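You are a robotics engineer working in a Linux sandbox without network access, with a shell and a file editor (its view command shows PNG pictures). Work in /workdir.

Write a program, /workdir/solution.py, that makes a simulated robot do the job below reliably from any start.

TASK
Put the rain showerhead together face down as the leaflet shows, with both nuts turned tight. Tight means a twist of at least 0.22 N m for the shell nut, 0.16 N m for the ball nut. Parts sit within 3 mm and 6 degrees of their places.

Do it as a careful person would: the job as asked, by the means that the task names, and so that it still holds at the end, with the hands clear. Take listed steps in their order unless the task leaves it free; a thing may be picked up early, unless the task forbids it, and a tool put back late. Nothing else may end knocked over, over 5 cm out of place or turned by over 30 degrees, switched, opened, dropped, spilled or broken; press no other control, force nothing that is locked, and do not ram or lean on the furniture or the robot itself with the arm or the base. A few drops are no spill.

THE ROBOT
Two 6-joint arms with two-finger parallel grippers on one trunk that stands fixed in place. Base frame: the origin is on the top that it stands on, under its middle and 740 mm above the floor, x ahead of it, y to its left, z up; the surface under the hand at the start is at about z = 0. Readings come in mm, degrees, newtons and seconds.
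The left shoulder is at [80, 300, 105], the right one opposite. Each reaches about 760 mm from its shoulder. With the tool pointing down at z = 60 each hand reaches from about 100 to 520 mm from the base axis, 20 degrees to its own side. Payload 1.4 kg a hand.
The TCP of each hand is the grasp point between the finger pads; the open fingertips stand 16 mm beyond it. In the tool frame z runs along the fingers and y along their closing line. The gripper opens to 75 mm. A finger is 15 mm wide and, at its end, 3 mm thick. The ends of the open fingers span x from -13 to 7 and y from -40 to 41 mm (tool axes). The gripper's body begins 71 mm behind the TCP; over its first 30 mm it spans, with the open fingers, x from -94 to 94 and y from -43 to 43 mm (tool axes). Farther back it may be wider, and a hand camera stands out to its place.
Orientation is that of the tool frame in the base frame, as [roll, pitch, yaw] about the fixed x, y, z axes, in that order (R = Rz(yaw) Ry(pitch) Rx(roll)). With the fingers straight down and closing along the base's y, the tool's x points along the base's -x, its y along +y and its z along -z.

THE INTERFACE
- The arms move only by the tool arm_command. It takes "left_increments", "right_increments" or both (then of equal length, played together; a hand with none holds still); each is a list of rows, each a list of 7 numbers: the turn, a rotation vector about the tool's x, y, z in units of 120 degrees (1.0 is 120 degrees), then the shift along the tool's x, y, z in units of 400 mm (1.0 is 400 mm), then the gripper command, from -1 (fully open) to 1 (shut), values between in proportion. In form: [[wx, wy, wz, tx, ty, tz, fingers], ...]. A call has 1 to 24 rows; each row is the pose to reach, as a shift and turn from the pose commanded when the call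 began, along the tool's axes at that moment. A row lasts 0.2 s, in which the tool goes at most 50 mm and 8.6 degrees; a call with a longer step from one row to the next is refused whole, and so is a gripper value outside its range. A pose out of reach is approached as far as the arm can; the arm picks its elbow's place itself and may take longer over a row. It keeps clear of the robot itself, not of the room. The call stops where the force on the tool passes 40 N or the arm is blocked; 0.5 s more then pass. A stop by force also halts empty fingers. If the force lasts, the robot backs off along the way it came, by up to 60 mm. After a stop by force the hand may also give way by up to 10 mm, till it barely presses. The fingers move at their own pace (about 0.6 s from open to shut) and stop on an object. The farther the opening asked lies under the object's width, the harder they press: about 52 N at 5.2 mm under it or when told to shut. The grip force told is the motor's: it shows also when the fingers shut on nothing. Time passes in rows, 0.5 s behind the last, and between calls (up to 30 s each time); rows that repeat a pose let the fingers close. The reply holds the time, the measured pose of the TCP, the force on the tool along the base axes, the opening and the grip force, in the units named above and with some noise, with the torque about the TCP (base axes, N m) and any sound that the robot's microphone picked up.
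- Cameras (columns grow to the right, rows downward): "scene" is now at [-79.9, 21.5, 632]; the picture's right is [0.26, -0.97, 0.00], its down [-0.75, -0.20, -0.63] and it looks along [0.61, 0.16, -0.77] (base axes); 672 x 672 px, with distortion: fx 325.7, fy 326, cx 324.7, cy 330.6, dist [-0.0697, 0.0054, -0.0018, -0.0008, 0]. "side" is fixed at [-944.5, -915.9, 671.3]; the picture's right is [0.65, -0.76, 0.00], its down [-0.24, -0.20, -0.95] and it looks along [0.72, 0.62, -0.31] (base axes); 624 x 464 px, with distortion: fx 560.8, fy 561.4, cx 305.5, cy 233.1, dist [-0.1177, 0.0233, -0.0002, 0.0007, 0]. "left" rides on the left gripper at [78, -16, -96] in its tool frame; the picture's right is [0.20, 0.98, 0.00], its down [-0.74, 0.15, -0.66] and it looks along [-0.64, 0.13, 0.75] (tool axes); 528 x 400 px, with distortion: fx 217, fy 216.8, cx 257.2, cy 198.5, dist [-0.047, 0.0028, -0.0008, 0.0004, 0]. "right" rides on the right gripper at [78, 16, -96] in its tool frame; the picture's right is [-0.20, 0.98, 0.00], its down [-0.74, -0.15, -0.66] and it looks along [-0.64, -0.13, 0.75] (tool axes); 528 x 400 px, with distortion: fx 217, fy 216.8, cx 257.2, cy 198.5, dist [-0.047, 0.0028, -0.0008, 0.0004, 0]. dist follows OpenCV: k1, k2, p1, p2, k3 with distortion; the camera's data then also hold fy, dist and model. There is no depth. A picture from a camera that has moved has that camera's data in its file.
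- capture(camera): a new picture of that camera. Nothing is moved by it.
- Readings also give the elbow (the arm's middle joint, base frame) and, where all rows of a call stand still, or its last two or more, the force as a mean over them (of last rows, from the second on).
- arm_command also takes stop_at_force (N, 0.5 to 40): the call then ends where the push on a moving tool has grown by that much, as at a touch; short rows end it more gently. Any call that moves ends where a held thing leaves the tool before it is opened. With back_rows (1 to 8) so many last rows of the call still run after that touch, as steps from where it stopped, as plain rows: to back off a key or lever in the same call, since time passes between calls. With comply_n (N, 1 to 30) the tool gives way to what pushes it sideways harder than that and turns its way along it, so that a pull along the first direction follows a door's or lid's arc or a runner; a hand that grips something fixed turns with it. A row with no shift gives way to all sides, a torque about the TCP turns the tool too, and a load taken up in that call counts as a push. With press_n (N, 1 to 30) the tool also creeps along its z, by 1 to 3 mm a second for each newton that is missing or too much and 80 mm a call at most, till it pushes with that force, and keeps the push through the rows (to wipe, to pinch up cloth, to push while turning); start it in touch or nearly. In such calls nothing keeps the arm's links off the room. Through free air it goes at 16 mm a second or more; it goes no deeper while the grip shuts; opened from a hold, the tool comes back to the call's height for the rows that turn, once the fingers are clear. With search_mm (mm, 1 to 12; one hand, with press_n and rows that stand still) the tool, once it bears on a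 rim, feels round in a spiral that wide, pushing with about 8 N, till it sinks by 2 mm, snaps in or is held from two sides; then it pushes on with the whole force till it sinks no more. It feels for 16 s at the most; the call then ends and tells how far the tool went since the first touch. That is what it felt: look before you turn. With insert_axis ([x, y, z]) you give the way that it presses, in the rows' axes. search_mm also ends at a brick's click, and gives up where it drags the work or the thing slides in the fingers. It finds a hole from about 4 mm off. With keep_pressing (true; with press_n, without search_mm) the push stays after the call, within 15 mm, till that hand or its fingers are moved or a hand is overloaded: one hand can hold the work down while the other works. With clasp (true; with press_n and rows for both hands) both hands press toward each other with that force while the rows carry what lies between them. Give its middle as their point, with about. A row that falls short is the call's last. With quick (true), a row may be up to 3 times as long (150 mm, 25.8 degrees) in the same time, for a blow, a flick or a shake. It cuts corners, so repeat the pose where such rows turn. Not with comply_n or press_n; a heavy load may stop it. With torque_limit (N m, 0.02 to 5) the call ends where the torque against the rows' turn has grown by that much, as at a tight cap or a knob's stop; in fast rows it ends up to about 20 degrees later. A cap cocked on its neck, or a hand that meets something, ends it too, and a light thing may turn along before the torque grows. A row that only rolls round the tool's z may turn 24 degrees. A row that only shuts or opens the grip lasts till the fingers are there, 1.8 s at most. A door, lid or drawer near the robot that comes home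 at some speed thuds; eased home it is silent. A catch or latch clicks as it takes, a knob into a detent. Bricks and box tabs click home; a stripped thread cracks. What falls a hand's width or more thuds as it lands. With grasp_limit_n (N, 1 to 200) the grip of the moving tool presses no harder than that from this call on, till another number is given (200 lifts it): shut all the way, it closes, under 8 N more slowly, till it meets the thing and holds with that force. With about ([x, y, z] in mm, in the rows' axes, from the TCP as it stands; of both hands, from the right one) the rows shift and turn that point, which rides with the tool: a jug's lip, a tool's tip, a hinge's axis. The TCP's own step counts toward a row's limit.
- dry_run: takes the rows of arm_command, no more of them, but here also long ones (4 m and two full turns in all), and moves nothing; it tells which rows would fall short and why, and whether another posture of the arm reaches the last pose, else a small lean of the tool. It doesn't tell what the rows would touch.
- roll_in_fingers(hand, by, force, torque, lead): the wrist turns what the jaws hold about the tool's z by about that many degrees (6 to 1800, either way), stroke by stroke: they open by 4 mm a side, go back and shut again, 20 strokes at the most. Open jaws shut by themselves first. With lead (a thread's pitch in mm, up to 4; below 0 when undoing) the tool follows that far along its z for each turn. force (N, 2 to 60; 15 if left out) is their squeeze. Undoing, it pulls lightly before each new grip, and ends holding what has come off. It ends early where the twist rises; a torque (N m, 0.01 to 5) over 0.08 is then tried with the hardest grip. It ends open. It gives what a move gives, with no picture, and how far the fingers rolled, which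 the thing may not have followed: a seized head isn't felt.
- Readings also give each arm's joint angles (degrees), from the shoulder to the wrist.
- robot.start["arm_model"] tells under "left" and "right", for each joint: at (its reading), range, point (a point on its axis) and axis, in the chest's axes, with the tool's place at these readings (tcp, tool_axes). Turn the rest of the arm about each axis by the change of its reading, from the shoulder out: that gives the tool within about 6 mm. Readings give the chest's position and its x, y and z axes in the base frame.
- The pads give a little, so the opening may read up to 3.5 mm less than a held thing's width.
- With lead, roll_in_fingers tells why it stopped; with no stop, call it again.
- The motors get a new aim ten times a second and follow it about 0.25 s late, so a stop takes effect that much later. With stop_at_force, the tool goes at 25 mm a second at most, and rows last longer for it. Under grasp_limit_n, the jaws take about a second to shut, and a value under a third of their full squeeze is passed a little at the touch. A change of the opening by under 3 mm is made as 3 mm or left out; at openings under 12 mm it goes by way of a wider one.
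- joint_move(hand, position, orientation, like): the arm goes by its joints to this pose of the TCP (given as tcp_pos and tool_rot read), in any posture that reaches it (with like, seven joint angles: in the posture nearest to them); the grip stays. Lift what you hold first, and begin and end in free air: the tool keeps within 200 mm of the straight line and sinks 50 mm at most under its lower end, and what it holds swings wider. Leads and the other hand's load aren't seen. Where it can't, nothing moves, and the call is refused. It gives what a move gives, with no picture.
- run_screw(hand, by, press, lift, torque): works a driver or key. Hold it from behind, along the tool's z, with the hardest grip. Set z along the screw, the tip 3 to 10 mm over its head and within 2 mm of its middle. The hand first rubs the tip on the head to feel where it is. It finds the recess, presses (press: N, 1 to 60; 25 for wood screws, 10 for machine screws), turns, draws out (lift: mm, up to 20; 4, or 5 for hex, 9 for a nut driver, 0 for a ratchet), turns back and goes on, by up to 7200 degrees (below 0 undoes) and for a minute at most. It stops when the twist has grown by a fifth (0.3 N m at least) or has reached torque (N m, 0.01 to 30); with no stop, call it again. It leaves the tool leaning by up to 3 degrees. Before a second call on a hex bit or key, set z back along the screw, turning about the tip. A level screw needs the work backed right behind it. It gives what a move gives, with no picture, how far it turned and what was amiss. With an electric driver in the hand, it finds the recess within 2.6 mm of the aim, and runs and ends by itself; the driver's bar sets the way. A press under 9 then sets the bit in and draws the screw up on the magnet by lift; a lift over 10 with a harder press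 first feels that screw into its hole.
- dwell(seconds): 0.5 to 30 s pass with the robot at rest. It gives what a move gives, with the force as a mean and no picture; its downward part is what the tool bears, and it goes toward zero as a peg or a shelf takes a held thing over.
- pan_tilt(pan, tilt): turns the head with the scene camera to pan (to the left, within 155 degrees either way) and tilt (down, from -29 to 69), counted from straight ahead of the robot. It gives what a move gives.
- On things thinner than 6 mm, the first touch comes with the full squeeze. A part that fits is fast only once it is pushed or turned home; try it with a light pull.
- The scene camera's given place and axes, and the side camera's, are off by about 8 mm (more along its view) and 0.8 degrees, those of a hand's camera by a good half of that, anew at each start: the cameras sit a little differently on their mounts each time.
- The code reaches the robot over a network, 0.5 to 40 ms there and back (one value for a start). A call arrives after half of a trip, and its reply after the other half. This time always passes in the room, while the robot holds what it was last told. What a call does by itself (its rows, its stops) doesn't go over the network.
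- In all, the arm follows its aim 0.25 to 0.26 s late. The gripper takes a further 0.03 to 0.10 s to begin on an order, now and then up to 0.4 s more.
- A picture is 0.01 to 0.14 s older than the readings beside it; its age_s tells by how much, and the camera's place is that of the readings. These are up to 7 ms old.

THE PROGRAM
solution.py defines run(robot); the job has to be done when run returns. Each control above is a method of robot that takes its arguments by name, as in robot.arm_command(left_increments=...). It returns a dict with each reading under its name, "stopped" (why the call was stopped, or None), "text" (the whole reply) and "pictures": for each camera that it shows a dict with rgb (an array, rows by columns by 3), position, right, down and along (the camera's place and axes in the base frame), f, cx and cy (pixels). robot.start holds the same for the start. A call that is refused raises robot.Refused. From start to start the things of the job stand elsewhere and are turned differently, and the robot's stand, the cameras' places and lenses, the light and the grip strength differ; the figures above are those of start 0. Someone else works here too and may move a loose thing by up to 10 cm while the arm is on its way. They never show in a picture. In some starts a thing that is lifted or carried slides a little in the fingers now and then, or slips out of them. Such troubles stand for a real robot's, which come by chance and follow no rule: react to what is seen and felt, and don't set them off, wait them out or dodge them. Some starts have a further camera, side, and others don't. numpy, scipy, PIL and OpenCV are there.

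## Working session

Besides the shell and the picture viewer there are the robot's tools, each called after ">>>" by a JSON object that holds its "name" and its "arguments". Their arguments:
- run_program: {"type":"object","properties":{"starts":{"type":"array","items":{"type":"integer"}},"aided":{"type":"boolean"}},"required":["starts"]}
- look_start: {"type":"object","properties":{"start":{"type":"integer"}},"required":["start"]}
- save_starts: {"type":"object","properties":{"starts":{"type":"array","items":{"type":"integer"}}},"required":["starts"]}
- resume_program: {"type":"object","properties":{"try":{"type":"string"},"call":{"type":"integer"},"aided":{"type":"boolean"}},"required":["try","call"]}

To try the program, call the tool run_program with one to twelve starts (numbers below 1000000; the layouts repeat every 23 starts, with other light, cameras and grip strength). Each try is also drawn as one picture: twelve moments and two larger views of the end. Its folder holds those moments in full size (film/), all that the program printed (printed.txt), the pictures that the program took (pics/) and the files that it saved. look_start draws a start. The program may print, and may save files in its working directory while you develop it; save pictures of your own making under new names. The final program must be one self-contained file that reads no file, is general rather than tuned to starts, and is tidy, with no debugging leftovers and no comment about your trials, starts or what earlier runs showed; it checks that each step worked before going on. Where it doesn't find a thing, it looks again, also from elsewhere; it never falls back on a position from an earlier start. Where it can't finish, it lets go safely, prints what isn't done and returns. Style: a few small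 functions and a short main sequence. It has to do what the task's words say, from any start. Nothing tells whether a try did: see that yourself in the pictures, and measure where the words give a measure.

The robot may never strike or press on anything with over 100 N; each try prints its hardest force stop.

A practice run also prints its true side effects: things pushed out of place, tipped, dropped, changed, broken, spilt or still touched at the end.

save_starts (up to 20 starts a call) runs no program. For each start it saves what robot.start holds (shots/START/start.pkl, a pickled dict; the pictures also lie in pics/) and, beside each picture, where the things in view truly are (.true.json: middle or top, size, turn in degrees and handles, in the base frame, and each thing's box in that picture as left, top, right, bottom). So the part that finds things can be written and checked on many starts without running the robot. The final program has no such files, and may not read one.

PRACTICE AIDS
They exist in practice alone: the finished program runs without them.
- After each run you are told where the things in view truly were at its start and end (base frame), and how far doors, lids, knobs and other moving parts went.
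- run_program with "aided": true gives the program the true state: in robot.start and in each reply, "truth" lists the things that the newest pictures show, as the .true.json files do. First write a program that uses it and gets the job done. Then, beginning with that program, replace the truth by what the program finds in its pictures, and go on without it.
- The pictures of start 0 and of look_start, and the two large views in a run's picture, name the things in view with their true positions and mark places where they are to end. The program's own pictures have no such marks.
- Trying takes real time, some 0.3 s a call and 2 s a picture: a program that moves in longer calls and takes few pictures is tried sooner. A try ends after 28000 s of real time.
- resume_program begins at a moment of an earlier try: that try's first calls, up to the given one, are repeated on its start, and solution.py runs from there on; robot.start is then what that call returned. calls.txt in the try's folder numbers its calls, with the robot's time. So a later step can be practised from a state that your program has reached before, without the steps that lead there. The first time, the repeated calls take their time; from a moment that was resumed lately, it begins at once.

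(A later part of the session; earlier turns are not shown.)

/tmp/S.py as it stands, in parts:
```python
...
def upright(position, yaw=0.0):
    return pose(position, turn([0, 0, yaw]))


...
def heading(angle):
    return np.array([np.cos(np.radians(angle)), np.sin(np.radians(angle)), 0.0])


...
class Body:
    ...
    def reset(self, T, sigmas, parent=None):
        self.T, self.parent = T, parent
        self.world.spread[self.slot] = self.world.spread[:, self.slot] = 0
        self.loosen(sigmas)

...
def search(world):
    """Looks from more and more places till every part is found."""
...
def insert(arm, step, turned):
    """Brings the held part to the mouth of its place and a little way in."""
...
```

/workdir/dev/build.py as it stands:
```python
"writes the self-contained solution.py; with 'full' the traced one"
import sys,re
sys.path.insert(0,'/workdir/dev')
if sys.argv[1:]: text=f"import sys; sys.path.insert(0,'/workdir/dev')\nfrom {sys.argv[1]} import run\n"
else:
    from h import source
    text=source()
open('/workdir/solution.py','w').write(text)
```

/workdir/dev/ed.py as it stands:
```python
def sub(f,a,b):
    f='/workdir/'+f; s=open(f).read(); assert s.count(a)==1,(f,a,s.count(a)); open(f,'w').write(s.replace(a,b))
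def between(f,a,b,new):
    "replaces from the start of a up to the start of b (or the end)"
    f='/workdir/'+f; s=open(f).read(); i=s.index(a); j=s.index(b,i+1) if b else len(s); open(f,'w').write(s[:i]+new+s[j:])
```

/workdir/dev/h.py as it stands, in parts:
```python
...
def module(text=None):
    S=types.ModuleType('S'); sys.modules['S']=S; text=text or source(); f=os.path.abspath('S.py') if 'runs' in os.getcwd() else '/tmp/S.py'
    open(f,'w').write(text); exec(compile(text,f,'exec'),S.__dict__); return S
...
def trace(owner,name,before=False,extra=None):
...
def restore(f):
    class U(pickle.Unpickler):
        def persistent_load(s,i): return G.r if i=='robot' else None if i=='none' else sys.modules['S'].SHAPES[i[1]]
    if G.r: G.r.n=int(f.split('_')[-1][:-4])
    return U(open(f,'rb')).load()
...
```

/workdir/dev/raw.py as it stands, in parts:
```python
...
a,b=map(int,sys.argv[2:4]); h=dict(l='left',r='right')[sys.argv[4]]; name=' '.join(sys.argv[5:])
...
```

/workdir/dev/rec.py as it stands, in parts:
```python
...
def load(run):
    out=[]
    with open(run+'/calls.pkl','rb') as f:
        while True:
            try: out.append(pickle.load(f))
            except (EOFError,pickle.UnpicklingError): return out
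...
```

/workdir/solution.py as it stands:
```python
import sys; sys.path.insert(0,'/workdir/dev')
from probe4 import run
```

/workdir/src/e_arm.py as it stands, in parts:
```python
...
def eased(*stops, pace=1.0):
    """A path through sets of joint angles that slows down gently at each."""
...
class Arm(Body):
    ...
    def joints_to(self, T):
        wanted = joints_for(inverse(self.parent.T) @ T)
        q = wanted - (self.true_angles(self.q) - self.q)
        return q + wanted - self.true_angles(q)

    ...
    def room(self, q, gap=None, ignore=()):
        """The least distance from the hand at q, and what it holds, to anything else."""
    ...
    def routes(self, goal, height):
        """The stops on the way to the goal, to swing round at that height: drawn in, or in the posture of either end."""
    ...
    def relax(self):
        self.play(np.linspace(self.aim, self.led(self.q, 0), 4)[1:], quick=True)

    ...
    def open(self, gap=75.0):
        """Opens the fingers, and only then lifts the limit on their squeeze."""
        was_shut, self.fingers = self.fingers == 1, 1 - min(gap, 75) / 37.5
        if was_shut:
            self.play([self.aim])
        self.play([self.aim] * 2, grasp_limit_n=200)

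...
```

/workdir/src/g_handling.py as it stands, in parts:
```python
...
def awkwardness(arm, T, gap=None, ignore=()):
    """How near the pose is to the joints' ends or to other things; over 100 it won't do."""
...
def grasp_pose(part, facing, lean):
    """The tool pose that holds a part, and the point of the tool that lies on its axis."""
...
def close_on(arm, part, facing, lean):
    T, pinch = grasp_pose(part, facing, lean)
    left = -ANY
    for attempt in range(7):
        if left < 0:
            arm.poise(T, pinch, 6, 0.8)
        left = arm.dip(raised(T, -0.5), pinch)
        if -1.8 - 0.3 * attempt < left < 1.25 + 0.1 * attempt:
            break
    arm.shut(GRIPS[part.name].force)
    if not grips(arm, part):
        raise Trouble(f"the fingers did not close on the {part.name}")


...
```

```bash
cd /workdir && cat runs/061*/map.txt
```

```text
shell nut 300.0 -120 r73: NONE | r83: NONE | r96: NONE | r111: 26 l tw-60 l0
shell nut 300.0 -80 r73: NONE | r83: NONE | r96: NONE | r111: 39 l tw30 l-20
shell nut 300.0 -30 r73: 169 l tw45 l-20 | r83: 39 l tw60 l-30 | r96: 22 l tw45 l-10 | r111: 17 l tw45 l0
shell nut 300.0 30 r73: NONE | r83: NONE | r96: 48 l tw30 l-36 | r111: 26 l tw-60 l-10
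shell nut 300.0 100 r73: NONE | r83: NONE | r96: 172 l tw15 l-36 | r111: 31 l tw30 l-20
shell nut 0.0 0 r73: 178 l tw-75 l42 | r83: 63 l tw-75 l42 | r96: 57 l tw-60 l42 | r111: 20 l tw30 l15
shell nut 0.0 30 r73: 41 l tw-60 l42 | r83: 41 l tw-60 l42 | r96: 35 l tw-60 l35 | r111: 22 l tw45 l0
shell nut 0.0 60 r73: 73 l tw-30 l47 | r83: 51 l tw-45 l42 | r96: 38 l tw-45 l42 | r111: 22 l tw-30 l25
shell nut 0.0 90 r73: 30 l tw15 l42 | r83: 30 l tw15 l42 | r96: 25 l tw15 l35 | r111: 19 l tw15 l25
flow limiter 300.0 -120 r61: NONE | r71: NONE | r84: NONE | r99: 178 l tw-90 l0
flow limiter 300.0 -80 r61: NONE | r71: NONE | r84: NONE | r99: NONE
flow limiter 300.0 -30 r61: NONE | r71: 171 l tw45 l-20 | r84: 39 l tw60 l-30 | r99: 22 l tw45 l-10
flow limiter 300.0 30 r61: NONE | r71: NONE | r84: NONE | r99: 43 l tw30 l-36
flow limiter 300.0 100 r61: NONE | r71: NONE | r84: NONE | r99: 67 l tw15 l-36
flow limiter 0.0 0 r61: NONE | r71: 190 l tw-75 l42 | r84: 58 r tw75 l42 | r99: 49 r tw45 l42
flow limiter 0.0 30 r61: 76 l tw-60 l47 | r71: 61 l tw-60 l42 | r84: 41 l tw-60 l42 | r99: 34 l tw-30 l42
flow limiter 0.0 60 r61: NONE | r71: 58 l tw-30 l47 | r84: 52 l tw-45 l42 | r99: 38 l tw-45 l42
flow limiter 0.0 90 r61: 63 l tw15 l47 | r71: 50 l tw15 l42 | r84: 30 l tw15 l42 | r99: 25 l tw15 l35
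back shell 300.0 -120 r127: 129 l tw-45 l0 | r137: 111 l tw-45 l0 | r150: 105 l tw30 l15 | r165: 105 l tw30 l15
back shell 300.0 -80 r127: 109 l tw30 l0 | r137: 108 l tw30 l15 | r150: 103 l tw30 l15 | r165: 103 l tw30 l15
back shell 300.0 -30 r127: 106 l tw30 l0 | r137: 103 l tw45 l15 | r150: 101 l tw30 l15 | r165: 101 l tw30 l15
back shell 300.0 30 r127: 106 l tw30 l0 | r137: 101 l tw30 l15 | r150: 101 l tw30 l15 | r165: 102 l tw30 l15
back shell 300.0 100 r127: 107 l tw30 l0 | r137: 102 l tw30 l15 | r150: 102 l tw30 l15 | r165: 102 l tw30 l15
back shell 0.0 0 
back shell 0.0 30 
back shell 0.0 60 r127: 105 l tw-30 l15 | r137: 104 l tw30 l15 | r150: 104 l tw30 l15 | r165: 103 l tw30 l15
back shell 0.0 90 r127: 110 l tw-60 l15 | r137: 105 l tw30 l15 | r150: 105 l tw30 l15 | r165: 107 l tw-45 l15
ball joint 300.0 -120 r64: NONE | r74: NONE | r87: NONE | r102: 192 l tw-90 l25
ball joint 300.0 -80 r64: NONE | r74: NONE | r87: NONE | r102: NONE
ball joint 300.0 -30 r64: NONE | r74: 194 l tw30 l-20 | r87: 29 l tw45 l-20 | r102: 22 l tw45 l-10
ball joint 300.0 30 r64: NONE | r74: NONE | r87: NONE | r102: 36 l tw30 l-20
ball joint 300.0 100 r64: NONE | r74: NONE | r87: NONE | r102: 184 l tw105 l0
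ball joint 0.0 0 r64: NONE | r74: 55 r tw75 l47 | r87: 45 r tw60 l47 | r102: 28 r tw-30 l15
ball joint 0.0 30 r64: 55 l tw-60 l47 | r74: 45 l tw-60 l47 | r87: 38 l tw-30 l47 | r102: 26 r tw0 l15
ball joint 0.0 60 r64: 56 l tw-30 l47 | r74: 52 l tw-30 l42 | r87: 42 l tw-45 l42 | r102: 29 l tw15 l42
ball joint 0.0 90 r64: 42 l tw15 l47 | r74: 33 l tw15 l47 | r87: 30 l tw15 l42 | r102: 25 l tw15 l35
nozzle pad 300.0 -120 r73: NONE | r83: NONE | r96: NONE | r111: 35 l tw-75 l0
nozzle pad 300.0 -80 r73: NONE | r83: NONE | r96: NONE | r111: 44 l tw30 l-20
nozzle pad 300.0 -30 r73: 174 l tw45 l-20 | r83: 49 l tw60 l-30 | r96: 31 l tw45 l-10 | r111: 26 l tw45 l0
nozzle pad 300.0 30 r73: NONE | r83: NONE | r96: 182 l tw15 l-36 | r111: 35 l tw30 l-20
nozzle pad 300.0 100 r73: NONE | r83: NONE | r96: NONE | r111: 35 l tw90 l-10
nozzle pad 0.0 0 r73: 118 l tw105 l-36 | r83: 70 l tw-75 l42 | r96: 51 l tw-45 l47 | r111: 22 l tw0 l15
nozzle pad 0.0 30 r73: 54 l tw-60 l47 | r83: 50 l tw-60 l42 | r96: 43 l tw-30 l42 | r111: 22 l tw15 l15
nozzle pad 0.0 60 r73: NONE | r83: 51 l tw-45 l47 | r96: 38 l tw-30 l35 | r111: 25 l tw45 l15
nozzle pad 0.0 90 r73: 42 l tw15 l47 | r83: 39 l tw15 l42 | r96: 34 l tw15 l35 | r111: 32 l tw-90 l15
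```

```bash
cd /workdir/dev && python -c "
import pickle,re,numpy as np
O=pickle.load(open('probe3.pkl','rb')); R=np.linspace(165,50,24); D={}
for gap,sw,tw,l,ro,t,m in O:
    k=re.search(r'\(row (\d+): ([^;]*)',t)
    D.setdefault((gap,tw,l,ro),[]).append(R[int(k[1])-1] if k else None)
for k,v in D.items():
    if v[0]!=v[1]: print(k,v)
"; cat > /tmp/p.py <<'E'
import sys; sys.path.insert(0,'/workdir/dev')
from h import *
S=module(); globals().update({k:v for k,v in vars(S).items() if k[0]!='_'})
w=restore('/workdir/runs/059_start120/dump_770.pkl'); a=w.arms[0]; p=[p for p in w.parts if p.name=='shell nut'][0]
for sw in (-30,30):
    p.reset(upright(a.base+heading(sw)*83),np.zeros(6)); T=grasp_pose(p,sw+60,-30)[0]; print(awkwardness(a,T,62,[p]))
    for st in a.routes(a.joints_to(T),60): print(np.array(st),len(eased(*st)),min(a.room(q,62,[p]) for q in eased(*st)))
E
python /tmp/p.py
```

```text
(62, 45, 0, 0) [np.float64(95.0), np.float64(100.0)]
(62, 45, -20, 0) [np.float64(55.0), np.float64(95.0)]
(62, 45, -36, 0) [np.float64(50.0), np.float64(90.0)]
(62, -45, 0, 0) [np.float64(115.0), np.float64(120.0)]
(62, -45, -20, 0) [np.float64(110.0), np.float64(115.0)]
(62, 75, -20, 0) [np.float64(95.0), np.float64(110.0)]
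(62, 75, -36, 0) [np.float64(70.0), np.float64(110.0)]
(62, -75, 25, 0) [np.float64(120.0), np.float64(125.0)]
(62, -75, -36, 0) [np.float64(105.0), np.float64(90.0)]
(62, 105, -20, 0) [np.float64(120.0), np.float64(150.0)]
(62, 105, -36, 0) [np.float64(115.0), np.float64(150.0)]
(62, -105, 25, 0) [np.float64(155.0), np.float64(160.0)]
(62, -105, -20, 0) [np.float64(145.0), np.float64(115.0)]
(62, -105, -36, 0) [np.float64(145.0), np.float64(105.0)]
(0, 0, -30, 90) [np.float64(55.0), np.float64(50.0)]
(0, 0, -30, -90) [np.float64(55.0), np.float64(60.0)]
(0, 0, -45, -90) [None, np.float64(50.0)]
4.244998805575868
[[  4.4 -15.4 113.7  73.9  -1.    0.5]
 [  4.4 -15.4 113.7  73.9  -1.    0.5]
 [  0.5   2.4 127.3  79.3  14.1 -24.7]
 [  6.1   2.8 141.3  66.   11.4 -19.7]] 9 15.202259442140232
[[  4.4 -15.4 113.7  73.9  -1.    0.5]
 [  4.4 -15.4 113.7  73.9  -1.    0.5]
 [  4.4 -15.4 113.7  73.9  -1.    0.5]
 [  0.5   2.4 127.3  79.3  14.1 -24.7]
 [  0.5   2.4 127.3  79.3  14.1 -24.7]
 [  6.1   2.8 141.3  66.   11.4 -19.7]] 9 15.202259442140232
[[  4.4 -15.4 113.7  73.9  -1.    0.5]
 [  4.4 -15.4 113.7  73.9  -1.    0.5]
 [  4.4 -15.4 113.7  73.9  -1.    0.5]
 [  0.5   2.4 127.3  79.3  14.1 -24.7]
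 [  0.5   2.4 127.3  79.3  14.1 -24.7]
 [  6.1   2.8 141.3  66.   11.4 -19.7]] 9 15.202259442140232
[[  4.4 -15.4 113.7  73.9  -1.    0.5]
 [  4.4 -15.4 113.7  73.9  -1.    0.5]
 [  4.4   2.4 127.3  79.3  14.1 -24.7]
 [  0.5   2.4 127.3  79.3  14.1 -24.7]
 [  6.1   2.8 141.3  66.   11.4 -19.7]] 11 15.202259442140232
[[  4.4 -15.4 113.7  73.9  -1.    0.5]
 [  4.4 -15.4 113.7  73.9  -1.    0.5]
 [  0.5 -15.4 113.7  73.9  -1.    0.5]
 [  0.5   2.4 127.3  79.3  14.1 -24.7]
 [  6.1   2.8 141.3  66.   11.4 -19.7]] 11 15.202259442140232
4.37511641209416
[[  4.4 -15.4 113.7  73.9  -1.    0.5]
 [  4.4 -15.4 113.7  73.9  -1.    0.5]
 [  4.4 -15.4 113.7  73.9  -1.    0.5]
 [ 59.    0.9 128.5  79.   14.3 -26.4]
 [ 59.    0.9 128.5  79.   14.3 -26.4]
 [ 65.    1.4 142.4  65.8  11.4 -21. ]] 14 11.667052470795028
[[  4.4 -15.4 113.7  73.9  -1.    0.5]
 [  4.4 -15.4 113.7  73.9  -1.    0.5]
 [  4.4 -15.4 113.7  73.9  -1.    0.5]
 [ 59.    0.9 128.5  79.   14.3 -26.4]
 [ 59.    0.9 128.5  79.   14.3 -26.4]
 [ 65.    1.4 142.4  65.8  11.4 -21. ]] 14 11.667052470795028
[[  4.4 -15.4 113.7  73.9  -1.    0.5]
 [  4.4 -15.4 113.7  73.9  -1.    0.5]
 [  4.4   0.9 128.5  79.   14.3 -26.4]
 [ 59.    0.9 128.5  79.   14.3 -26.4]
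 [ 65.    1.4 142.4  65.8  11.4 -21. ]] 17 11.667052470795028
[[  4.4 -15.4 113.7  73.9  -1.    0.5]
 [  4.4 -15.4 113.7  73.9  -1.    0.5]
 [ 59.  -15.4 113.7  73.9  -1.    0.5]
 [ 59.    0.9 128.5  79.   14.3 -26.4]
 [ 65.    1.4 142.4  65.8  11.4 -21. ]] 17 11.667052470795028
```

```bash
cd /workdir; echo "059_start120/ck_609.pkl 1" > dev/ck.txt; python dev/build.py full; cd dev; grep -n "too high" ../runs/059_*/trace.txt | cut -c1-150; for r in 054 056 057 058; do echo $r; grep -h "too high" ../runs/${r}_*/printed.txt | sort | uniq -c; done
```

```text
../runs/059_start120/trace.txt:565: 521  606  !insert Trouble('the stem seal sits too high in the fingers')
../runs/059_start122/trace.txt:584: 568  609  !insert Trouble('the stem seal sits too high in the fingers')
../runs/059_start124/trace.txt:555: 545  598  !insert Trouble('the stem seal sits too high in the fingers')
../runs/059_start125/trace.txt:829: 800  939  !insert Trouble('the flow limiter sits too high in the fingers')
054
056
057
058
      1 flow limiter: the flow limiter sits too high in the fingers
```

>>> {"name": "resume_program", "arguments": {"try": "059_start120", "call": 609, "aided": true}}

```text
start 120: the program ran to its end; ended at 954 s after 252 calls; force stops 0; side effects: none; picture: runs/062_start120/film.png
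truly, at the start (base frame, mm): face plate middle [339.0, 66.0, 38.0], turned 174.0 degrees; nozzle pad middle [489.0, 117.0, 10.0], turned -169.0 degrees; nozzle pad middle [308.0, -93.0, 10.0], turned 104.0 degrees; nozzle pad middle [516.0, -262.0, 10.0], turned 154.0 degrees; nozzle pad middle [489.0, 312.0, 10.0], turned 132.0 degrees; nozzle pad middle [448.0, -151.0, 10.0], turned -139.0 degrees; nozzle pad middle [328.0, -189.0, 10.0], turned 113.0 degrees; jet ring middle [144.0, 25.0, 4.0], turned -153.0 degrees; spreader disc middle [326.0, 288.0, 7.0], turned 5.0 degrees; stem seal middle [461.0, -52.0, 4.0], turned 166.0 degrees; back shell middle [262.0, 530.0, 17.0], turned -84.0 degrees; flow limiter middle [210.0, -152.0, 6.0], turned -37.0 degrees; ball seat middle [117.0, -128.0, 5.0], turned -9.0 degrees; ball joint middle [454.0, 199.0, 20.0], turned 158.0 degrees; inlet strainer middle [249.0, 657.0, 8.0], turned 82.0 degrees; shell nut middle [209.0, 228.0, 5.0], turned -73.0 degrees
truly, at the end (base frame, mm): face plate middle [233.0, 5.0, 38.0], turned 75.0 degrees; nozzle pad middle [281.0, 18.0, 13.0], turned 15.0 degrees; nozzle pad middle [268.0, -30.0, 13.0], turned -45.0 degrees; nozzle pad middle [198.0, 41.0, 13.0], turned 134.0 degrees; nozzle pad middle [220.0, -43.0, 13.0], turned -104.0 degrees; nozzle pad middle [184.0, -7.0, 13.0], turned -166.0 degrees; nozzle pad middle [245.0, 52.0, 13.0], turned 75.0 degrees; jet ring middle [232.0, 5.0, 7.0], turned 100.0 degrees; spreader disc middle [234.0, 5.0, 19.0], turned -105.0 degrees; stem seal middle [232.0, 5.0, 30.0], turned 101.0 degrees; back shell middle [234.0, 5.0, 31.0], turned 93.0 degrees; flow limiter middle [210.0, -152.0, 6.0], turned -37.0 degrees; ball seat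 middle [117.0, -128.0, 5.0], turned -9.0 degrees; ball joint middle [454.0, 199.0, 20.0], turned 158.0 degrees; inlet strainer middle [249.0, 657.0, 8.0], turned 82.0 degrees; shell nut middle [233.0, 5.0, 54.0], turned 132.0 degrees
shell nut: the shell nut is not where it was
```

```bash
cd /workdir/dev; echo -n > ck.txt; ./T 062_120 620 790 170 | head -50; ./T 059_120 488 522 200
```

```text
 622 721 travel L [249.3 316.6 140. ] [2] [-0.5 1.8 0.8]
 625 722 look S bashel:0.79/4
 627 722 look S baseat:0.85/0 fllimi:0.84/0
 627 722 FOUND shell nut: est [132.7 271.9 5.1] tilt 0.0 true [133 271 5] y-74 t0
 627 722 >search .
 627 722 >fit shell_nut shell_nut
 683 722 choose_grasp shell_nut (15,25,0,35,-10) . = (200,0,0,None) [56]
 683 722 >move shell_nut .
 705 722 choose_grasp shell_nut (15,25,0,35,42) . = (50.97,23.88,-20,L) [22]
 705 722 >take_hold shell_nut (50.97,23.88,-20,L)
 707 728 travel L [158.5 265.2 52.8] [2] [1.3 2.7 0. ]
 709 729 look L bajoin:0.74/3 instra:0.77/0
 709 729 look L shnut:0.71/0
 711 731 look L shnut:0.69/0
 713 734 dip L [135.7 273.3 20.4] [-1.7 0. 16. ] = 1.04 [1] [1.3 -0.7 -0.3] [-1.5 -0.6 0. ] 
 714 736 shut L 50 [1] 40.70 46.70
 714 736 take_hold = L [9]
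 716 737 load 0.77/0/110 [0.4 0. -0.3 0.6 -1. -0. ]
 716 737 >set_down L [315. 197. 0.]
 718 741 travel L [319.3 197. 46.2] [2] [3.3 2.4 -2.2]
 719 741 load 0.74/0/110 [-0.1 0.1 -0.1 0.2 -0.2 0. ]
 721 744 dip L [319.4 196.9 21.3] [-3.6 0.1 21.4] 2 = 0.03 [1] [1.1 1.9 0.6] [-3.5 2. 1.4] shell nut: est [317.1 197. 5.2] tilt 0.6 true [318 196 6] y-100 t1
 725 748 look L shnut:0.74/0
 725 748 choose_grasp shell_nut (15,25,0,35,-10) . = (7.69,-21.86,15,L) [0]
 725 748 >take_hold shell_nut (7.69,-21.86,15,L)
 726 750 travel L [313.7 198. 56.5] [1] [-0.6 1.2 1.1]
 728 751 look L bajoin:0.72/0
 728 751 look L shnut:0.79/0
 730 753 look L shnut:0.75/0
 731 755 dip L [315.3 198.5 20.4] [1.2 0. 16. ] = 0.61 [1] [0.6 0.4 0.6] [-3.9 -0.3 0.5] 
 732 756 shut L 50 [1] 40.50 45.40
 732 756 take_hold = L [7]
 734 758 load 0.83/0/110 [0.1 0. -0.2 -0.1 -0.1 -0. ]
 736 762 travel L [230.4 -0.6 112. ] [2] [1.2 2.7 -0.1]
 738 765 travel R [403. -177.1 126.2] [2] [2. -1.4 -0.2]
 738 765 watch R 76 [2] [136.4 -291.1 157.9]
 740 765 look R bashel:0.82/1
 740 765 look L bashel:0.46/3
 740 765 look R faplat:0.65/2
 740 765 look L faplat:0.62/2
 740 765 load 0.64/2/110 0.63/2/110 0.64/2/110 [0.5 0.1 -0.6 0.4 -0.3 -0.1]
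 740 765 look R shnut:0.83/2
 740 765 >insert L shell_nut 320
 743 766 look R bashel:0.84/0
 743 766 look L bashel:0.49/1
 743 766 look R faplat:0.66/1
 743 766 look L faplat:0.57/2
 743 766 load 0.60/0/111 0.63/0/111 0.64/0/111 [-0. 0. 0.2 -0. 0.4 0.7]
 743 766 look R shnut:0.84/1
 749 774 dip L [228.9 0.8 98. ] [2.1 0.2 21.9] 9 = -7.10 [1] [-7.2 1.3 0.1] [-2.7 1.6 0.4] shell nut: est [231.1 -2.7 74.4] tilt 1.1 true [230 -2 75] y-141 t1
 488 561 look R faplat:0.78/2
 488 561 look L faplat:0.53/5
 488 561 look R #nopad:0.72/0/c0.4 #nopad:0.85/2/c0.4 nopad:0.71/0/c0.6 nopad:0.81/1/c0.6 #nopad:0.85/0/c0.4
 488 561 look L nopad:0.89/8 nopad:0.63/1 nopad:0.73/1 nopad:0.69/2
 488 561 find_in_place spreader_disc spreader_disc [0] (0.49,-0.16,0.89) TRUE r 1.0 z [12.0, 26.0] y-25 t0 plate [230.0, -3.0] y154
 488 561 CHECKPOINT 488 stem seal
 488 561 >fit stem_seal stem_seal
 488 561 choose_grasp stem_seal (15,25,0,35,-10) . = (43.72,31.88,15,R) [0]
 488 561 >take_hold stem_seal (43.72,31.88,15,R)
 492 572 travel L [249.3 316.6 140. ] [4] [-2.4 1.2 -0.5]
 494 577 travel R [466.6 -64.9 53.1] [2] [-3.4 5.8 5.5]
 496 578 look R bajoin:0.73/1
 496 578 look R stseal:0.86/0
 498 580 look R stseal:0.84/0
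 500 582 dip R [465.9 -66.3 20.7] [1.2 15.4 16. ] = 3.90 [1] [3.9 0.7 -0.2] [-1.5 -0.9 1.9] 
 501 584 dip R [465.9 -66.3 20.7] [1.2 15.4 16. ] = 1.05 [1] [1.1 0.4 -0.3] [-2.3 -1.3 1.3] 
 502 586 shut R 10 [1] 6.70 20.00
 502 586 take_hold = R [14]
 504 587 load 0.90/0/83 [0.2 0.1 0.2 0.7 -0.2 -0. ]
 505 592 travel R [238.5 -15.2 108.4] [1] [-1.4 -4.2 0.2]
 507 595 travel L [302.8 201.6 134.6] [2] [0.6 0.5 0.1]
 507 595 watch L 76 [2] [-24.6 278.4 158.4]
 509 595 look R faplat:0.64/2
 509 595 look L faplat:0.53/5
 509 595 look R nopad:0.83/4 nopad:0.73/3 nopad:0.81/0 nopad:0.77/1 nopad:0.74/1 spdisc:0.84/0
 509 595 look L nopad:0.78/2 nopad:0.75/0 nopad:0.72/1/c0.7 nopad:0.83/0 nopad:0.75/0/c0.6 spdisc:0.76/1
 509 595 load 0.86/0/82 [0.1 0.1 -0.2 0.2 -0.2 0. ]
 509 595 look L stseal:0.62/2
 509 595 >insert R stem_seal 40
 512 596 look R faplat:0.72/4
 512 596 look L faplat:0.54/3
 512 596 look R nopad:0.68/2 nopad:0.80/5 nopad:0.89/0 nopad:0.85/1 nopad:0.83/1 spdisc:0.85/0
 512 596 look L nopad:0.81/3 nopad:0.80/2/c0.8 nopad:0.71/2/c0.7 nopad:0.78/0 nopad:0.79/0/c0.5 spdisc:0.77/1
 512 596 load 0.91/0/82 [-0. 0. 0.1 0.2 -0.2 0. ]
 512 596 look L stseal:0.70/1
 517 603 dip R [237.7 -16. 94.5] [0.8 15.6 18.3] 4 = -1.01 [1] [-1. -0. 0.] [-3.6 -6.1 0.9] stem seal: est [229.3 -2.9 79.1] tilt 1.0 true [229 -3 79] y-180 t1
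 519 606 press R [237.7 -16. 94.5] [0.8 15.6 18.3] 6 = -1.05 [2] [-0.8 -0. 0.1] stem seal: est [229.3 -2.9 79.3] tilt 0.9 true [229 -3 79] y-180 t1
 521 606 look L faplat:0.61/5
 521 606 look R faplat:0.57/4
 521 606 look L nopad:0.83/3 nopad:0.70/3 nopad:0.73/2/c0.8 nopad:0.87/0 nopad:0.75/0/c0.6 spdisc:0.76/1
 521 606 look R nopad:0.74/1 nopad:0.78/4 nopad:0.72/1 nopad:0.83/2 nopad:0.86/1 spdisc:0.80/0
 521 606 load 0.85/0/82 [0. -0. 0.2 0.4 -0.2 -0. ]
 521 606 look L stseal:0.66/0
 521 606 !insert Trouble('the stem seal sits too high in the fingers')
 521 606 >recover . stem_seal
```

```bash
cd /workdir/dev; cat raw.py closes.py; python raw.py 059_120 497 504 r "stem seal" | cut -c1-220; ./T 059_122 540 568 200 | grep -v "look . no" | grep -E "dip|shut|press|load|poise"; ./T 059_124 515 545 200 | grep -E "dip|shut|press|load|poise"
```

```text
"raw.py RUN_S a b hand [part name]: readings and truth per call"
import sys; sys.path.insert(0,'/workdir/dev')
from rec import load
a,b=map(int,sys.argv[2:4]); h=dict(l='left',r='right')[sys.argv[4]]; name=' '.join(sys.argv[5:])
for e in load('/workdir/runs/'+sys.argv[1].replace('_','_start')):
    if a<=e['n']<=b and e['name'] in('arm_command','joint_move'):
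        d=e['data']; r=d['reply']; A=d['args']
        if h+'_increments' in A or A.get('hand')==h:
            print(e['n'],len(A.get(h+'_increments',[])),r['clock'],r[h+'_tcp_pos'],'F',r[h+'_wrist_force'],'gap',r[h+'_finger_gap'],r[h+'_gripper_force'],*[([int(c) for c in t['centre']],t['tilt']) for t in r.get('truth') or [] if name and name in t['name'] and abs(t['centre'][0]-r[h+'_tcp_pos'][0])+abs(t['centre'][1]-r[h+'_tcp_pos'][1])<(60 if name=='pad' else 999)])
import glob,re,sys,collections,numpy as np
R=collections.defaultdict(list)
for f in sorted(glob.glob('/workdir/runs/0*/trace.txt')):
    if f.split('/')[3][:3]<sys.argv[1]: continue
    L=open(f).read().split('\n'); name=None
    for i,l in enumerate(L):
        m=re.search(r'>take_hold (\w+)',l)
        if m: name=m[1]; dips=[]
        m=re.search(r' dip .* = (-?[\d.]+) \[',l)
        if m and name: dips.append(float(m[1]))
        if ' shut ' in l and name and dips:
            rest=[]
            for k in L[i+1:]:
                if '>take_hold' in k or '>fit' in k: break
                rest.append(k)
            t=[re.search(r"Trouble\('(.*)'",k) for k in rest if '!' in k and 'Trouble' in k]
            R[name].append((dips[-1],len(dips),f.split('/')[3],l.split()[0],t[0][1][-70:] if t and t[0] else '')); name=None
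for n,v in R.items():
    a=np.array([x[0] for x in v]); print(n,len(v),np.percentile(a,[0,10,50,90,100]).round(1),'dips',np.bincount([x[1] for x in v]),'>1.2:',(a>1.2).sum())
    for x in v:
        if x[4] and len(sys.argv)>2: print('    ',x)
497 6 579.6 [467.1, -74.8, 26.2] F [-1.5, 0.0, 1.5] gap 16.7 0.0 ([461, -52, 4], 0)
499 3 580.7 [469.1, -72.8, 26.7] F [-0.9, -0.2, -1.0] gap 16.7 0.0 ([461, -52, 4], 0)
500 5 582.3 [468.8, -73.3, 23.8] F [-1.5, -0.9, 1.9] gap 16.7 0.0 ([461, -52, 4], 0)
501 5 583.8 [468.2, -73.7, 21.0] F [-2.3, -1.3, 1.3] gap 16.7 0.1 ([461, -52, 4], 0)
502 3 585.5 [467.7, -73.6, 17.1] F [-6.8, -3.4, 0.3] gap 6.7 20.0 ([461, -52, 4], 1)
503 4 586.8 [468.8, -73.8, 47.1] F [-1.4, -0.8, -3.9] gap 6.5 20.0 ([461, -52, 34], 1)
 540 578 shut L 10 [1] 6.50 39.50
 542 579 load 0.85/1/73 [-0.5 -0.2 -0.6 0.6 -0.3 -0. ]
 549 590 load 0.77/0/75 [0. -0. -0.1 0. -0.1 0. ]
 552 592 load 0.74/0/75 [-0. 0. 0.1 -0.1 -0.2 0. ]
 564 606 dip L [215.6 -3.7 93.5] [2.8 15.3 17.6] 4 = 0.00 [1] [0.1 -0.3 0.4] [-2.4 2.3 2.7] stem seal: est [230.8 1.3 79.8] tilt 0.3 true [229 3 80] y-118 t0
 566 609 press L [215.6 -3.7 93.5] [2.8 15.3 17.6] 6 = -0.31 [2] [0.3 -0.6 0.3] stem seal: est [230.6 1.5 80. ] tilt 0.2 true [229 3 80] y-118 t0
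 568 609 load 0.72/0/75 [-0.1 0. 0.2 0.2 -0.3 0. ]
 520 570 dip R [252.6 -315.7 20.8] [1.2 15.4 16. ] = -0.24 [1] [-0.3 0.2 -0. ] [-2.5 2.2 -0.1] 
 521 572 shut R 10 [1] 6.60 12.00
 523 574 load 0.85/3/85 [0.2 0.8 0.8 2.9 0.6 0. ]
 529 582 load 0.79/0/83 [0. 0. 0.1 0. -0.2 -0. ]
 533 585 load 0.87/0/84 [0. 0. -0. 0.2 -0.1 -0. ]
 541 595 dip R [239.8 -11.2 94.1] [1.2 15.6 17.6] 4 = -0.91 [1] [-0.9 -0.4 0.1] [-1.4 -2.3 2.7] stem seal: est [227.1 -2.6 79.1] tilt 0.4 true [227 -3 79] y88 t1
 543 598 press R [239.8 -11.2 94.1] [1.2 15.6 17.6] 6 = -0.97 [2] [-0.6 -0.1 0.4] stem seal: est [227. -2.2 79.5] tilt 0.4 true [227 -3 79] y87 t1
 545 598 load 0.83/0/83 [0. 0.1 -0.1 0.4 -0.1 -0. ]
```

```bash
cd /workdir/dev; cat > sink.py <<'E'
"how far the TCP sinks while the fingers shut"
import sys,glob,re,collections,numpy as np; sys.path.insert(0,'/workdir/dev')
from rec import load
R=collections.defaultdict(list)
for d in sorted(glob.glob('/workdir/runs/0*_start*')):
    if not sys.argv[1]<=d.split('/')[3][:3]<='099' or not glob.glob(d+'/trace.txt'): continue
    L={e['n']:e['data'] for e in load(d) if e['name'] in('arm_command','joint_move')}; name=None
    for l in open(d+'/trace.txt'):
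        m=re.search(r'>take_hold (\w+)',l)
        if m: name=m[1]; dips=[]
        m=re.search(r' dip .* = (-?[\d.]+) \[',l)
        if m and name: dips.append(float(m[1]))
        if ' shut ' in l and name and dips:
            n=int(l[:4]); h='left' if 'shut L' in l else 'right'; a,b=L[n-1]['reply'],L[n]['reply']; p=np.array(a[h+'_tcp_pos'])
            R[name].append((b[h+'_tcp_pos'][2]-p[2],d.split('/')[3],n,dips,round(np.hypot(p[0]-60,abs(p[1])-300)),b[h+'_gripper_force'])); name=None
for k,v in R.items():
    a=np.array([x[0] for x in v]); print(k,len(a),np.percentile(a,[0,5,25,50,75,100]).round(1))
for x in sorted(R[sys.argv[2]]): print(round(x[0],1),*x[1:])
E
python sink.py 056 stem_seal | head -60;  python raw.py 059_122 535 545 l "stem seal" | cut -c1-220; python raw.py 059_124 517 525 r "stem seal" | cut -c1-220
```

```text
nozzle_pad 331 [-3.8 -1.8 -0.8 -0.2  0.   1. ]
stem_seal 57 [-3.9 -1.6 -0.7 -0.2  0.1  3. ]
face_plate 45 [-4.8 -2.  -0.9 -0.3  0.   0.2]
jet_ring 57 [-3.3 -2.1 -1.2 -0.4  0.   0.1]
spreader_disc 54 [-1.6 -1.3 -0.9 -0.3  0.   0.2]
back_shell 58 [-3.6 -2.  -0.5  0.   0.4  1.5]
shell_nut 46 [-3.1 -1.9 -0.4 -0.   0.   0.8]
flow_limiter 52 [-5.  -1.9 -0.8 -0.1  0.   0.4]
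ball_seat 46 [-2.5 -2.  -1.1 -0.4  0.   0.1]
ball_joint 48 [-5.1 -3.5 -1.4 -0.6 -0.1  0.1]
ball_nut 53 [-4.4 -1.1 -0.2  0.   0.   0.1]
inlet_strainer 51 [-4.7 -1.5 -0.6 -0.1  0.   0.1]
-3.9 059_start120 502 [3.9, 1.05] 467 20.0
-1.8 058_start115 540 [1.07] 290 13.2
-1.7 056_start99 535 [4.91, -3.08, 1.76] 525 12.1
-1.6 057_start101 471 [1.08] 196 14.2
-1.3 058_start112 82 [1.06] 277 13.4
-1.3 059_start124 521 [-0.24] 192 12.0
-1.1 057_start107 557 [2.73, 0.42] 515 11.6
-1.1 057_start101 78 [1.17] 321 6.9
-1.0 056_start92 85 [0.69] 262 14.2
-1.0 059_start129 481 [0.17] 214 7.5
-0.9 059_start115 108 [0.91] 261 12.9
-0.9 056_start92 478 [2.28, -0.06] 288 12.7
-0.9 058_start115 144 [0.12] 265 8.2
-0.8 057_start100 472 [4.56, 4.09, 3.48, 1.92] 498 14.5
-0.7 059_start128 537 [0.5] 168 12.7
-0.6 058_start118 576 [0.93] 165 8.0
-0.6 059_start127 441 [3.05, -0.08] 509 6.5
-0.6 057_start105 441 [-0.3] 166 8.7
-0.5 056_start95 561 [1.08] 164 18.1
-0.5 056_start98 572 [1.43] 174 13.1
-0.5 058_start112 592 [0.54] 223 12.3
-0.5 059_start125 489 [1.93, 0.8] 509 12.0
-0.4 058_start110 506 [1.92, -1.46] 381 14.0
-0.3 056_start90 518 [-0.41] 253 12.4
-0.3 058_start111 480 [0.2] 439 12.3
-0.2 059_start125 516 [2.16, 0.94] 418 14.9
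-0.2 057_start100 447 [1.99, 2.31, 1.79] 504 13.3
-0.2 057_start106 506 [0.89] 215 12.7
-0.2 059_start124 85 [-1.05] 319 8.6
-0.1 056_start89 579 [0.81] 239 13.1
-0.1 056_start94 503 [2.28, 2.16, 1.02] 456 12.9
-0.1 057_start109 488 [2.3, 2.87, 1.51] 549 8.9
0.0 056_start93 535 [1.94, 1.85] 507 13.1
0.0 056_start96 500 [-0.6] 286 13.7
0.0 056_start97 506 [-0.58] 467 14.8
0.0 057_start108 509 [0.89] 453 12.7
0.0 058_start105 456 [-0.51] 170 12.9
0.0 058_start113 528 [0.33] 254 10.4
0.0 058_start119 99 [1.09] 325 11.4
0.0 059_start121 516 [-0.55] 171 39.0
0.0 059_start122 540 [5.44, -3.85, 1.85, -3.74, 2.71, 1.77, -4.0] 525 39.5
0.1 056_start89 91 [0.73] 278 14.2
0.1 059_start126 479 [0.41] 424 12.0
0.1 058_start116 560 [-1.53] 505 8.6
0.1 058_start117 472 [4.76, 1.6, 0.66] 516 10.7
0.1 059_start123 457 [5.89, -4.15, -0.22] 503 8.1
0.2 057_start102 459 [-0.5] 510 12.3
0.3 059_start115 602 [1.56, 1.56, -1.6] 289 12.6
535 4 570.0 [574.2, 197.0, 22.3] F [11.0, -3.4, 0.3] gap 17.2 0.0 ([581, 211, 4], 0)
536 3 571.1 [575.8, 197.2, 22.6] F [3.4, -0.5, -0.7] gap 17.2 0.1 ([581, 211, 4], 0)
537 5 572.6 [575.3, 196.8, 19.1] F [-1.7, 0.1, 1.9] gap 17.2 0.0 ([581, 211, 4], 0)
538 5 574.1 [575.1, 196.3, 18.2] F [1.0, 0.7, 3.4] gap 17.2 0.0 ([581, 211, 4], 0)
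539 5 575.6 [574.4, 196.3, 12.6] F [-7.1, 1.1, 0.6] gap 17.2 0.1 ([581, 211, 4], 0)
540 3 577.6 [574.4, 196.7, 12.6] F [-0.5, 0.8, 2.4] gap 6.5 39.5 ([581, 211, 4], 1)
541 4 578.9 [571.0, 197.2, 33.7] F [-4.7, 0.3, -2.9] gap 6.5 39.3 ([577, 212, 24], 1)
544 18 583.2 [352.6, 241.3, 72.8] F [5.6, 0.6, 1.6] gap 6.5 39.2 ([357, 253, 63], 2)
545 18 587.3 [222.5, 8.3, 105.8] F [-3.7, 6.1, -3.0] gap 6.5 39.4 ([228, 5, 92], 0)
518 6 568.4 [253.1, -318.2, 25.0] F [-0.5, 1.2, 4.1] gap 17.2 0.0 ([262, -304, 4], 0)
520 5 570.1 [251.4, -318.3, 21.1] F [-2.5, 2.2, -0.1] gap 17.2 0.1 ([262, -304, 4], 0)
521 3 572.3 [251.3, -317.6, 19.8] F [-1.6, -0.1, 1.0] gap 6.6 12.0 ([262, -304, 5], 3)
522 5 573.9 [252.8, -318.3, 55.2] F [0.8, 0.7, -3.6] gap 6.6 12.5 ([263, -304, 40], 3)
525 22 578.9 [238.4, -7.0, 113.9] F [-2.0, -6.4, -3.8] gap 6.6 12.3 ([229, -6, 96], 1)
```

```bash
cd /workdir && python - <<'E'
import sys; sys.path.insert(0,'dev')
from ed import sub
sub('src/g_handling.py','''left < 1.25 + 0.1 * attempt:
            break
''','''left < 1.25 + 0.15 * attempt:
            break
    arm.relax()
''')
E
cd dev; grep -n "Trouble" ../runs/059_*/trace.txt | cut -c9-150; python jets.py 059 | tail -15
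```

```text
059_start115/trace.txt:156: 177  196  !slide_home Trouble('the left arm stopped: stopped in row 7 (left hand): the held thing left the tool; t
059_start115/trace.txt:376: 391  423  !travel Trouble('the right arm stopped: stopped in row 10 (right hand): the held thing left the tool; th
059_start115/trace.txt:1077:1078 1302  !take_hold Trouble('the inlet strainer is not where it was')
059_start120/trace.txt:454: 429  481 !fit Trouble('the left arm stopped: stopped in row 4 (left hand): the held thing left the tool; the comma
059_start120/trace.txt:565: 521  606  !insert Trouble('the stem seal sits too high in the fingers')
059_start120/trace.txt:663: 618  719  !take_hold Trouble('the shell nut is not where it was')
059_start120/trace.txt:676: 770  724  !move Trouble('the shell nut is out of reach')
059_start120/trace.txt:688: 921  732  !move Trouble('the shell nut is out of reach')
059_start120/trace.txt:700:1070  739  !move Trouble('the shell nut is out of reach')
059_start120/trace.txt:785:1204  863 !fit Trouble('the shell nut is nowhere to be seen')
059_start120/trace.txt:870:1338  983 !fit Trouble('the shell nut is nowhere to be seen')
059_start120/trace.txt:955:1472 1102 !fit Trouble('the shell nut is nowhere to be seen')
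059_start120/trace.txt:1040:1606 1222 !fit Trouble('the shell nut is nowhere to be seen')
059_start120/trace.txt:1125:1740 1342 !fit Trouble('the shell nut is nowhere to be seen')
059_start122/trace.txt:584: 568  609  !insert Trouble('the stem seal sits too high in the fingers')
059_start122/trace.txt:825: 838  988  !travel Trouble('the left arm stopped: stopped in row 16 (left hand): the held thing left the tool; the 
059_start122/trace.txt:1030:1005 1208  !travel Trouble('the left arm stopped: stopped in row 17 (left hand): the held thing left the tool; the
059_start124/trace.txt:555: 545  598  !insert Trouble('the stem seal sits too high in the fingers')
059_start125/trace.txt:91: 105  114  !take_hold Trouble('the jet ring is not where it was')
059_start125/trace.txt:518: 495  532  !travel Trouble('the left arm stopped: stopped in row 12 (left hand): the held thing left the tool; the 
059_start125/trace.txt:603: 579  633  !travel Trouble('the left arm stopped: stopped in row 11 (left hand): the held thing left the tool; the 
059_start125/trace.txt:829: 800  939  !insert Trouble('the flow limiter sits too high in the fingers')
059_start125/trace.txt:1108:1066 1296  !take_hold Trouble('the inlet strainer is not where it was')
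059_start126/trace.txt:239: 244  279 !fit Trouble('the nozzle pad does not sit right')
059_start127/trace.txt:163: 145  168  !take_hold Trouble('the nozzle pad is not where it was')
059_start128/trace.txt:403: 387  426   !find_in_place Trouble('the nozzle pad is not at its place')
059_start128/trace.txt:496: 466  507 !fit Trouble('the spreader disc does not sit right')
059_start129/trace.txt:350: 340  337  !take_hold Trouble('the nozzle pad is not where it was')
059_start115  l1 lean 44 gap 44.2>46.8 F 6.5> 8.1 off -0.9 -0.4 move -2.7 -0.2 -14.3 z76 t1>18
059_start115  l1 lean 33 gap 43.8>44.4 F 7.0> 6.7 off -0.9 -0.4 move -0.4 -0.3  -7.8 z79 t0>1
059_start115  l2 lean 32 gap 44.2>46.6 F 6.1> 8.5 off  0.0  0.0 move  0.0 -0.1 -14.8 z72 t0>3
059_start120  r1 lean 25 gap 46.5>47.1 F 2.9> 7.2 off  0.0  0.0 move  0.3  0.2 -13.9 z72 t1>8
059_start121  l1 lean 30 gap 45.1>46.7 F 4.1> 8.5 off -0.9 -0.5 move  0.3  0.5 -16.1 z70 t1>1
059_start122  l1 lean 27 gap 44.2>47.1 F 6.1> 8.7 off -0.5  0.9 move  0.0 -0.1 -12.0 z73 t1>3
059_start123  l1 lean 40 gap 44.5>45.9 F 4.6>12.6 off  0.0  0.0 move  0.1 -0.2 -14.9 z72 t1>1
059_start124  r1 lean 29 gap 45.2>47.2 F 5.8> 8.6 off  0.0  0.0 move  0.5 -0.3 -15.3 z70 t0>1
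059_start125  r1 lean 28 gap 45.0>46.8 F 3.8> 7.5 off  0.9 -0.4 move -0.6  0.2 -10.9 z72 t1>3
059_start126  r1 lean 27 gap 46.5>46.9 F 2.4> 5.0 off  0.9 -0.4 move  0.2  0.5 -11.7 z74 t0>16
059_start126  r2 lean 10 gap 47.2>47.2 F 6.5> 6.2 off -0.4 -0.9 move  0.6 -0.1 -14.0 z72 t1>0
059_start127  l1 lean 39 gap 44.9>46.8 F 5.4> 6.5 off -0.9 -0.5 move  0.2  0.2 -13.9 z72 t1>3
059_start128  r1 lean 25 gap 43.6>46.8 F 6.1> 6.7 off -0.4 -0.9 move  0.4  0.7 -13.0 z72 t1>1
059_start129  l1 lean 25 gap 43.5>47.0 F 6.9> 9.5 off  0.0  0.0 move  0.1 -0.3 -13.7 z73 t0>4
```

```bash
cd /workdir/dev; ./T 059_126 225 275 170 | grep -v "look . .*faplat" | head -50
```

```text
 225 264 travel L [285.6 241.2 104.8] [4] [0.3 2.1 -0. ]
 225 264 watch L 9 [4] [-28.7 319.7 131.9]
 227 264 look R jering:0.41/7 nopad:0.92/1
 227 264 load 0.88/1/52 [0.2 -0.1 -0.3 -0.2 -0.1 0. ]
 227 264 >insert R nozzle_pad 0
 230 266 look R jering:0.60/5 nopad:0.97/1
 230 266 load 0.94/1/52 [0.2 -0.1 -0.3 0.1 -0.2 0.1]
 234 271 dip R [264.9 34.6 35.9] [-0.2 0. 27.1] 8 = -4.07 [1] [-4.1 0.7 -0.2] [-1.6 -2.1 2.4] nozzle pad: est [265.6 34.4 14.5] tilt 0.9 true [265 35 16] y44 t3
 236 271 look R jering:0.59/1 nopad:0.94/1
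 236 271 load 0.89/2/35 [0.1 -0.3 -0. 0.1 1.2 0.6]
 236 271 >slide_home R nozzle_pad 0
 239 275 press R [264.5 34.4 29.9] [-0.4 -0.2 27.1] 7 = -2.25 [2] [-1.3 0.4 -2.5] nozzle pad: est [267.6 33.4 10.9] tilt 0.2 true [267 34 13] y44 t0
 241 277 >inspect R nozzle_pad nozzle_pad
 244 279 look R jering:0.58/3 nopad:0.97/0
 244 279 find_in_place nozzle_pad nozzle_pad [0] (0.12,2.73,0.75) TRUE r 50.2 z [3.0, 23.0] y43 t0 plate [230.0, 0.0] y43
 244 279 !fit Trouble('the nozzle pad does not sit right')
 244 279 >recover . nozzle_pad
 247 283 travel L [249.3 316.6 140. ] [2] [-0.2 0. -0.4]
 252 291 travel R [249.3 -316.6 140. ] [2] [1.5 -0.8 1.9]
 256 295 travel L [294.5 141.1 104.8] [2] [0.5 -0.9 1.7]
 256 295 watch L 9 [2] [-18.7 218.3 133.2]
 258 297 travel R [272.3 -148.7 100.1] [2] [1.5 1. 1.2]
 258 297 watch R 9 [2] [-73.8 -205.9 132.5]
 260 297 look R jering:0.69/1 nopad:0.86/1
 260 297 look L jering:0.62/1 nopad:0.48/2
 260 297 find_in_place nozzle_pad nozzle_pad [0] (1.08,0.47,0.41) TRUE r 50.2 z [3.0, 23.0] y43 t0 plate [230.0, 0.0] y43
 260 297 >search .
 262 301 travel L [249.3 316.6 140. ] [2] [0.5 -1.2 -0. ]
 264 303 travel R [249.3 -316.6 140. ] [2] [0.4 -0.5 -0.9]
 264 303 >fit nozzle_pad nozzle_pad
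 264 303 CHECKPOINT 264 nozzle pad
 264 303 >fit nozzle_pad nozzle_pad
 267 303 choose_grasp nozzle_pad (15,25,0,35,-10) . = (28.80,35.78,35,R) [3]
 267 303 >take_hold nozzle_pad (28.80,35.78,35,R)
 269 306 travel R [511.2 -257.7 68.4] [2] [1.7 -3.2 -0.4]
 271 306 look R baseat:0.96/3 fllimi:0.89/1 bajoin:0.53/3
 271 306 look R nopad:0.89/1
 273 308 look R nopad:0.88/0
 275 311 dip R [511.8 -258.1 26.5] [2.9 0. 16. ] = 0.80 [1] [0.6 0.1 0.8] [-4. -1. 1.4] 
```

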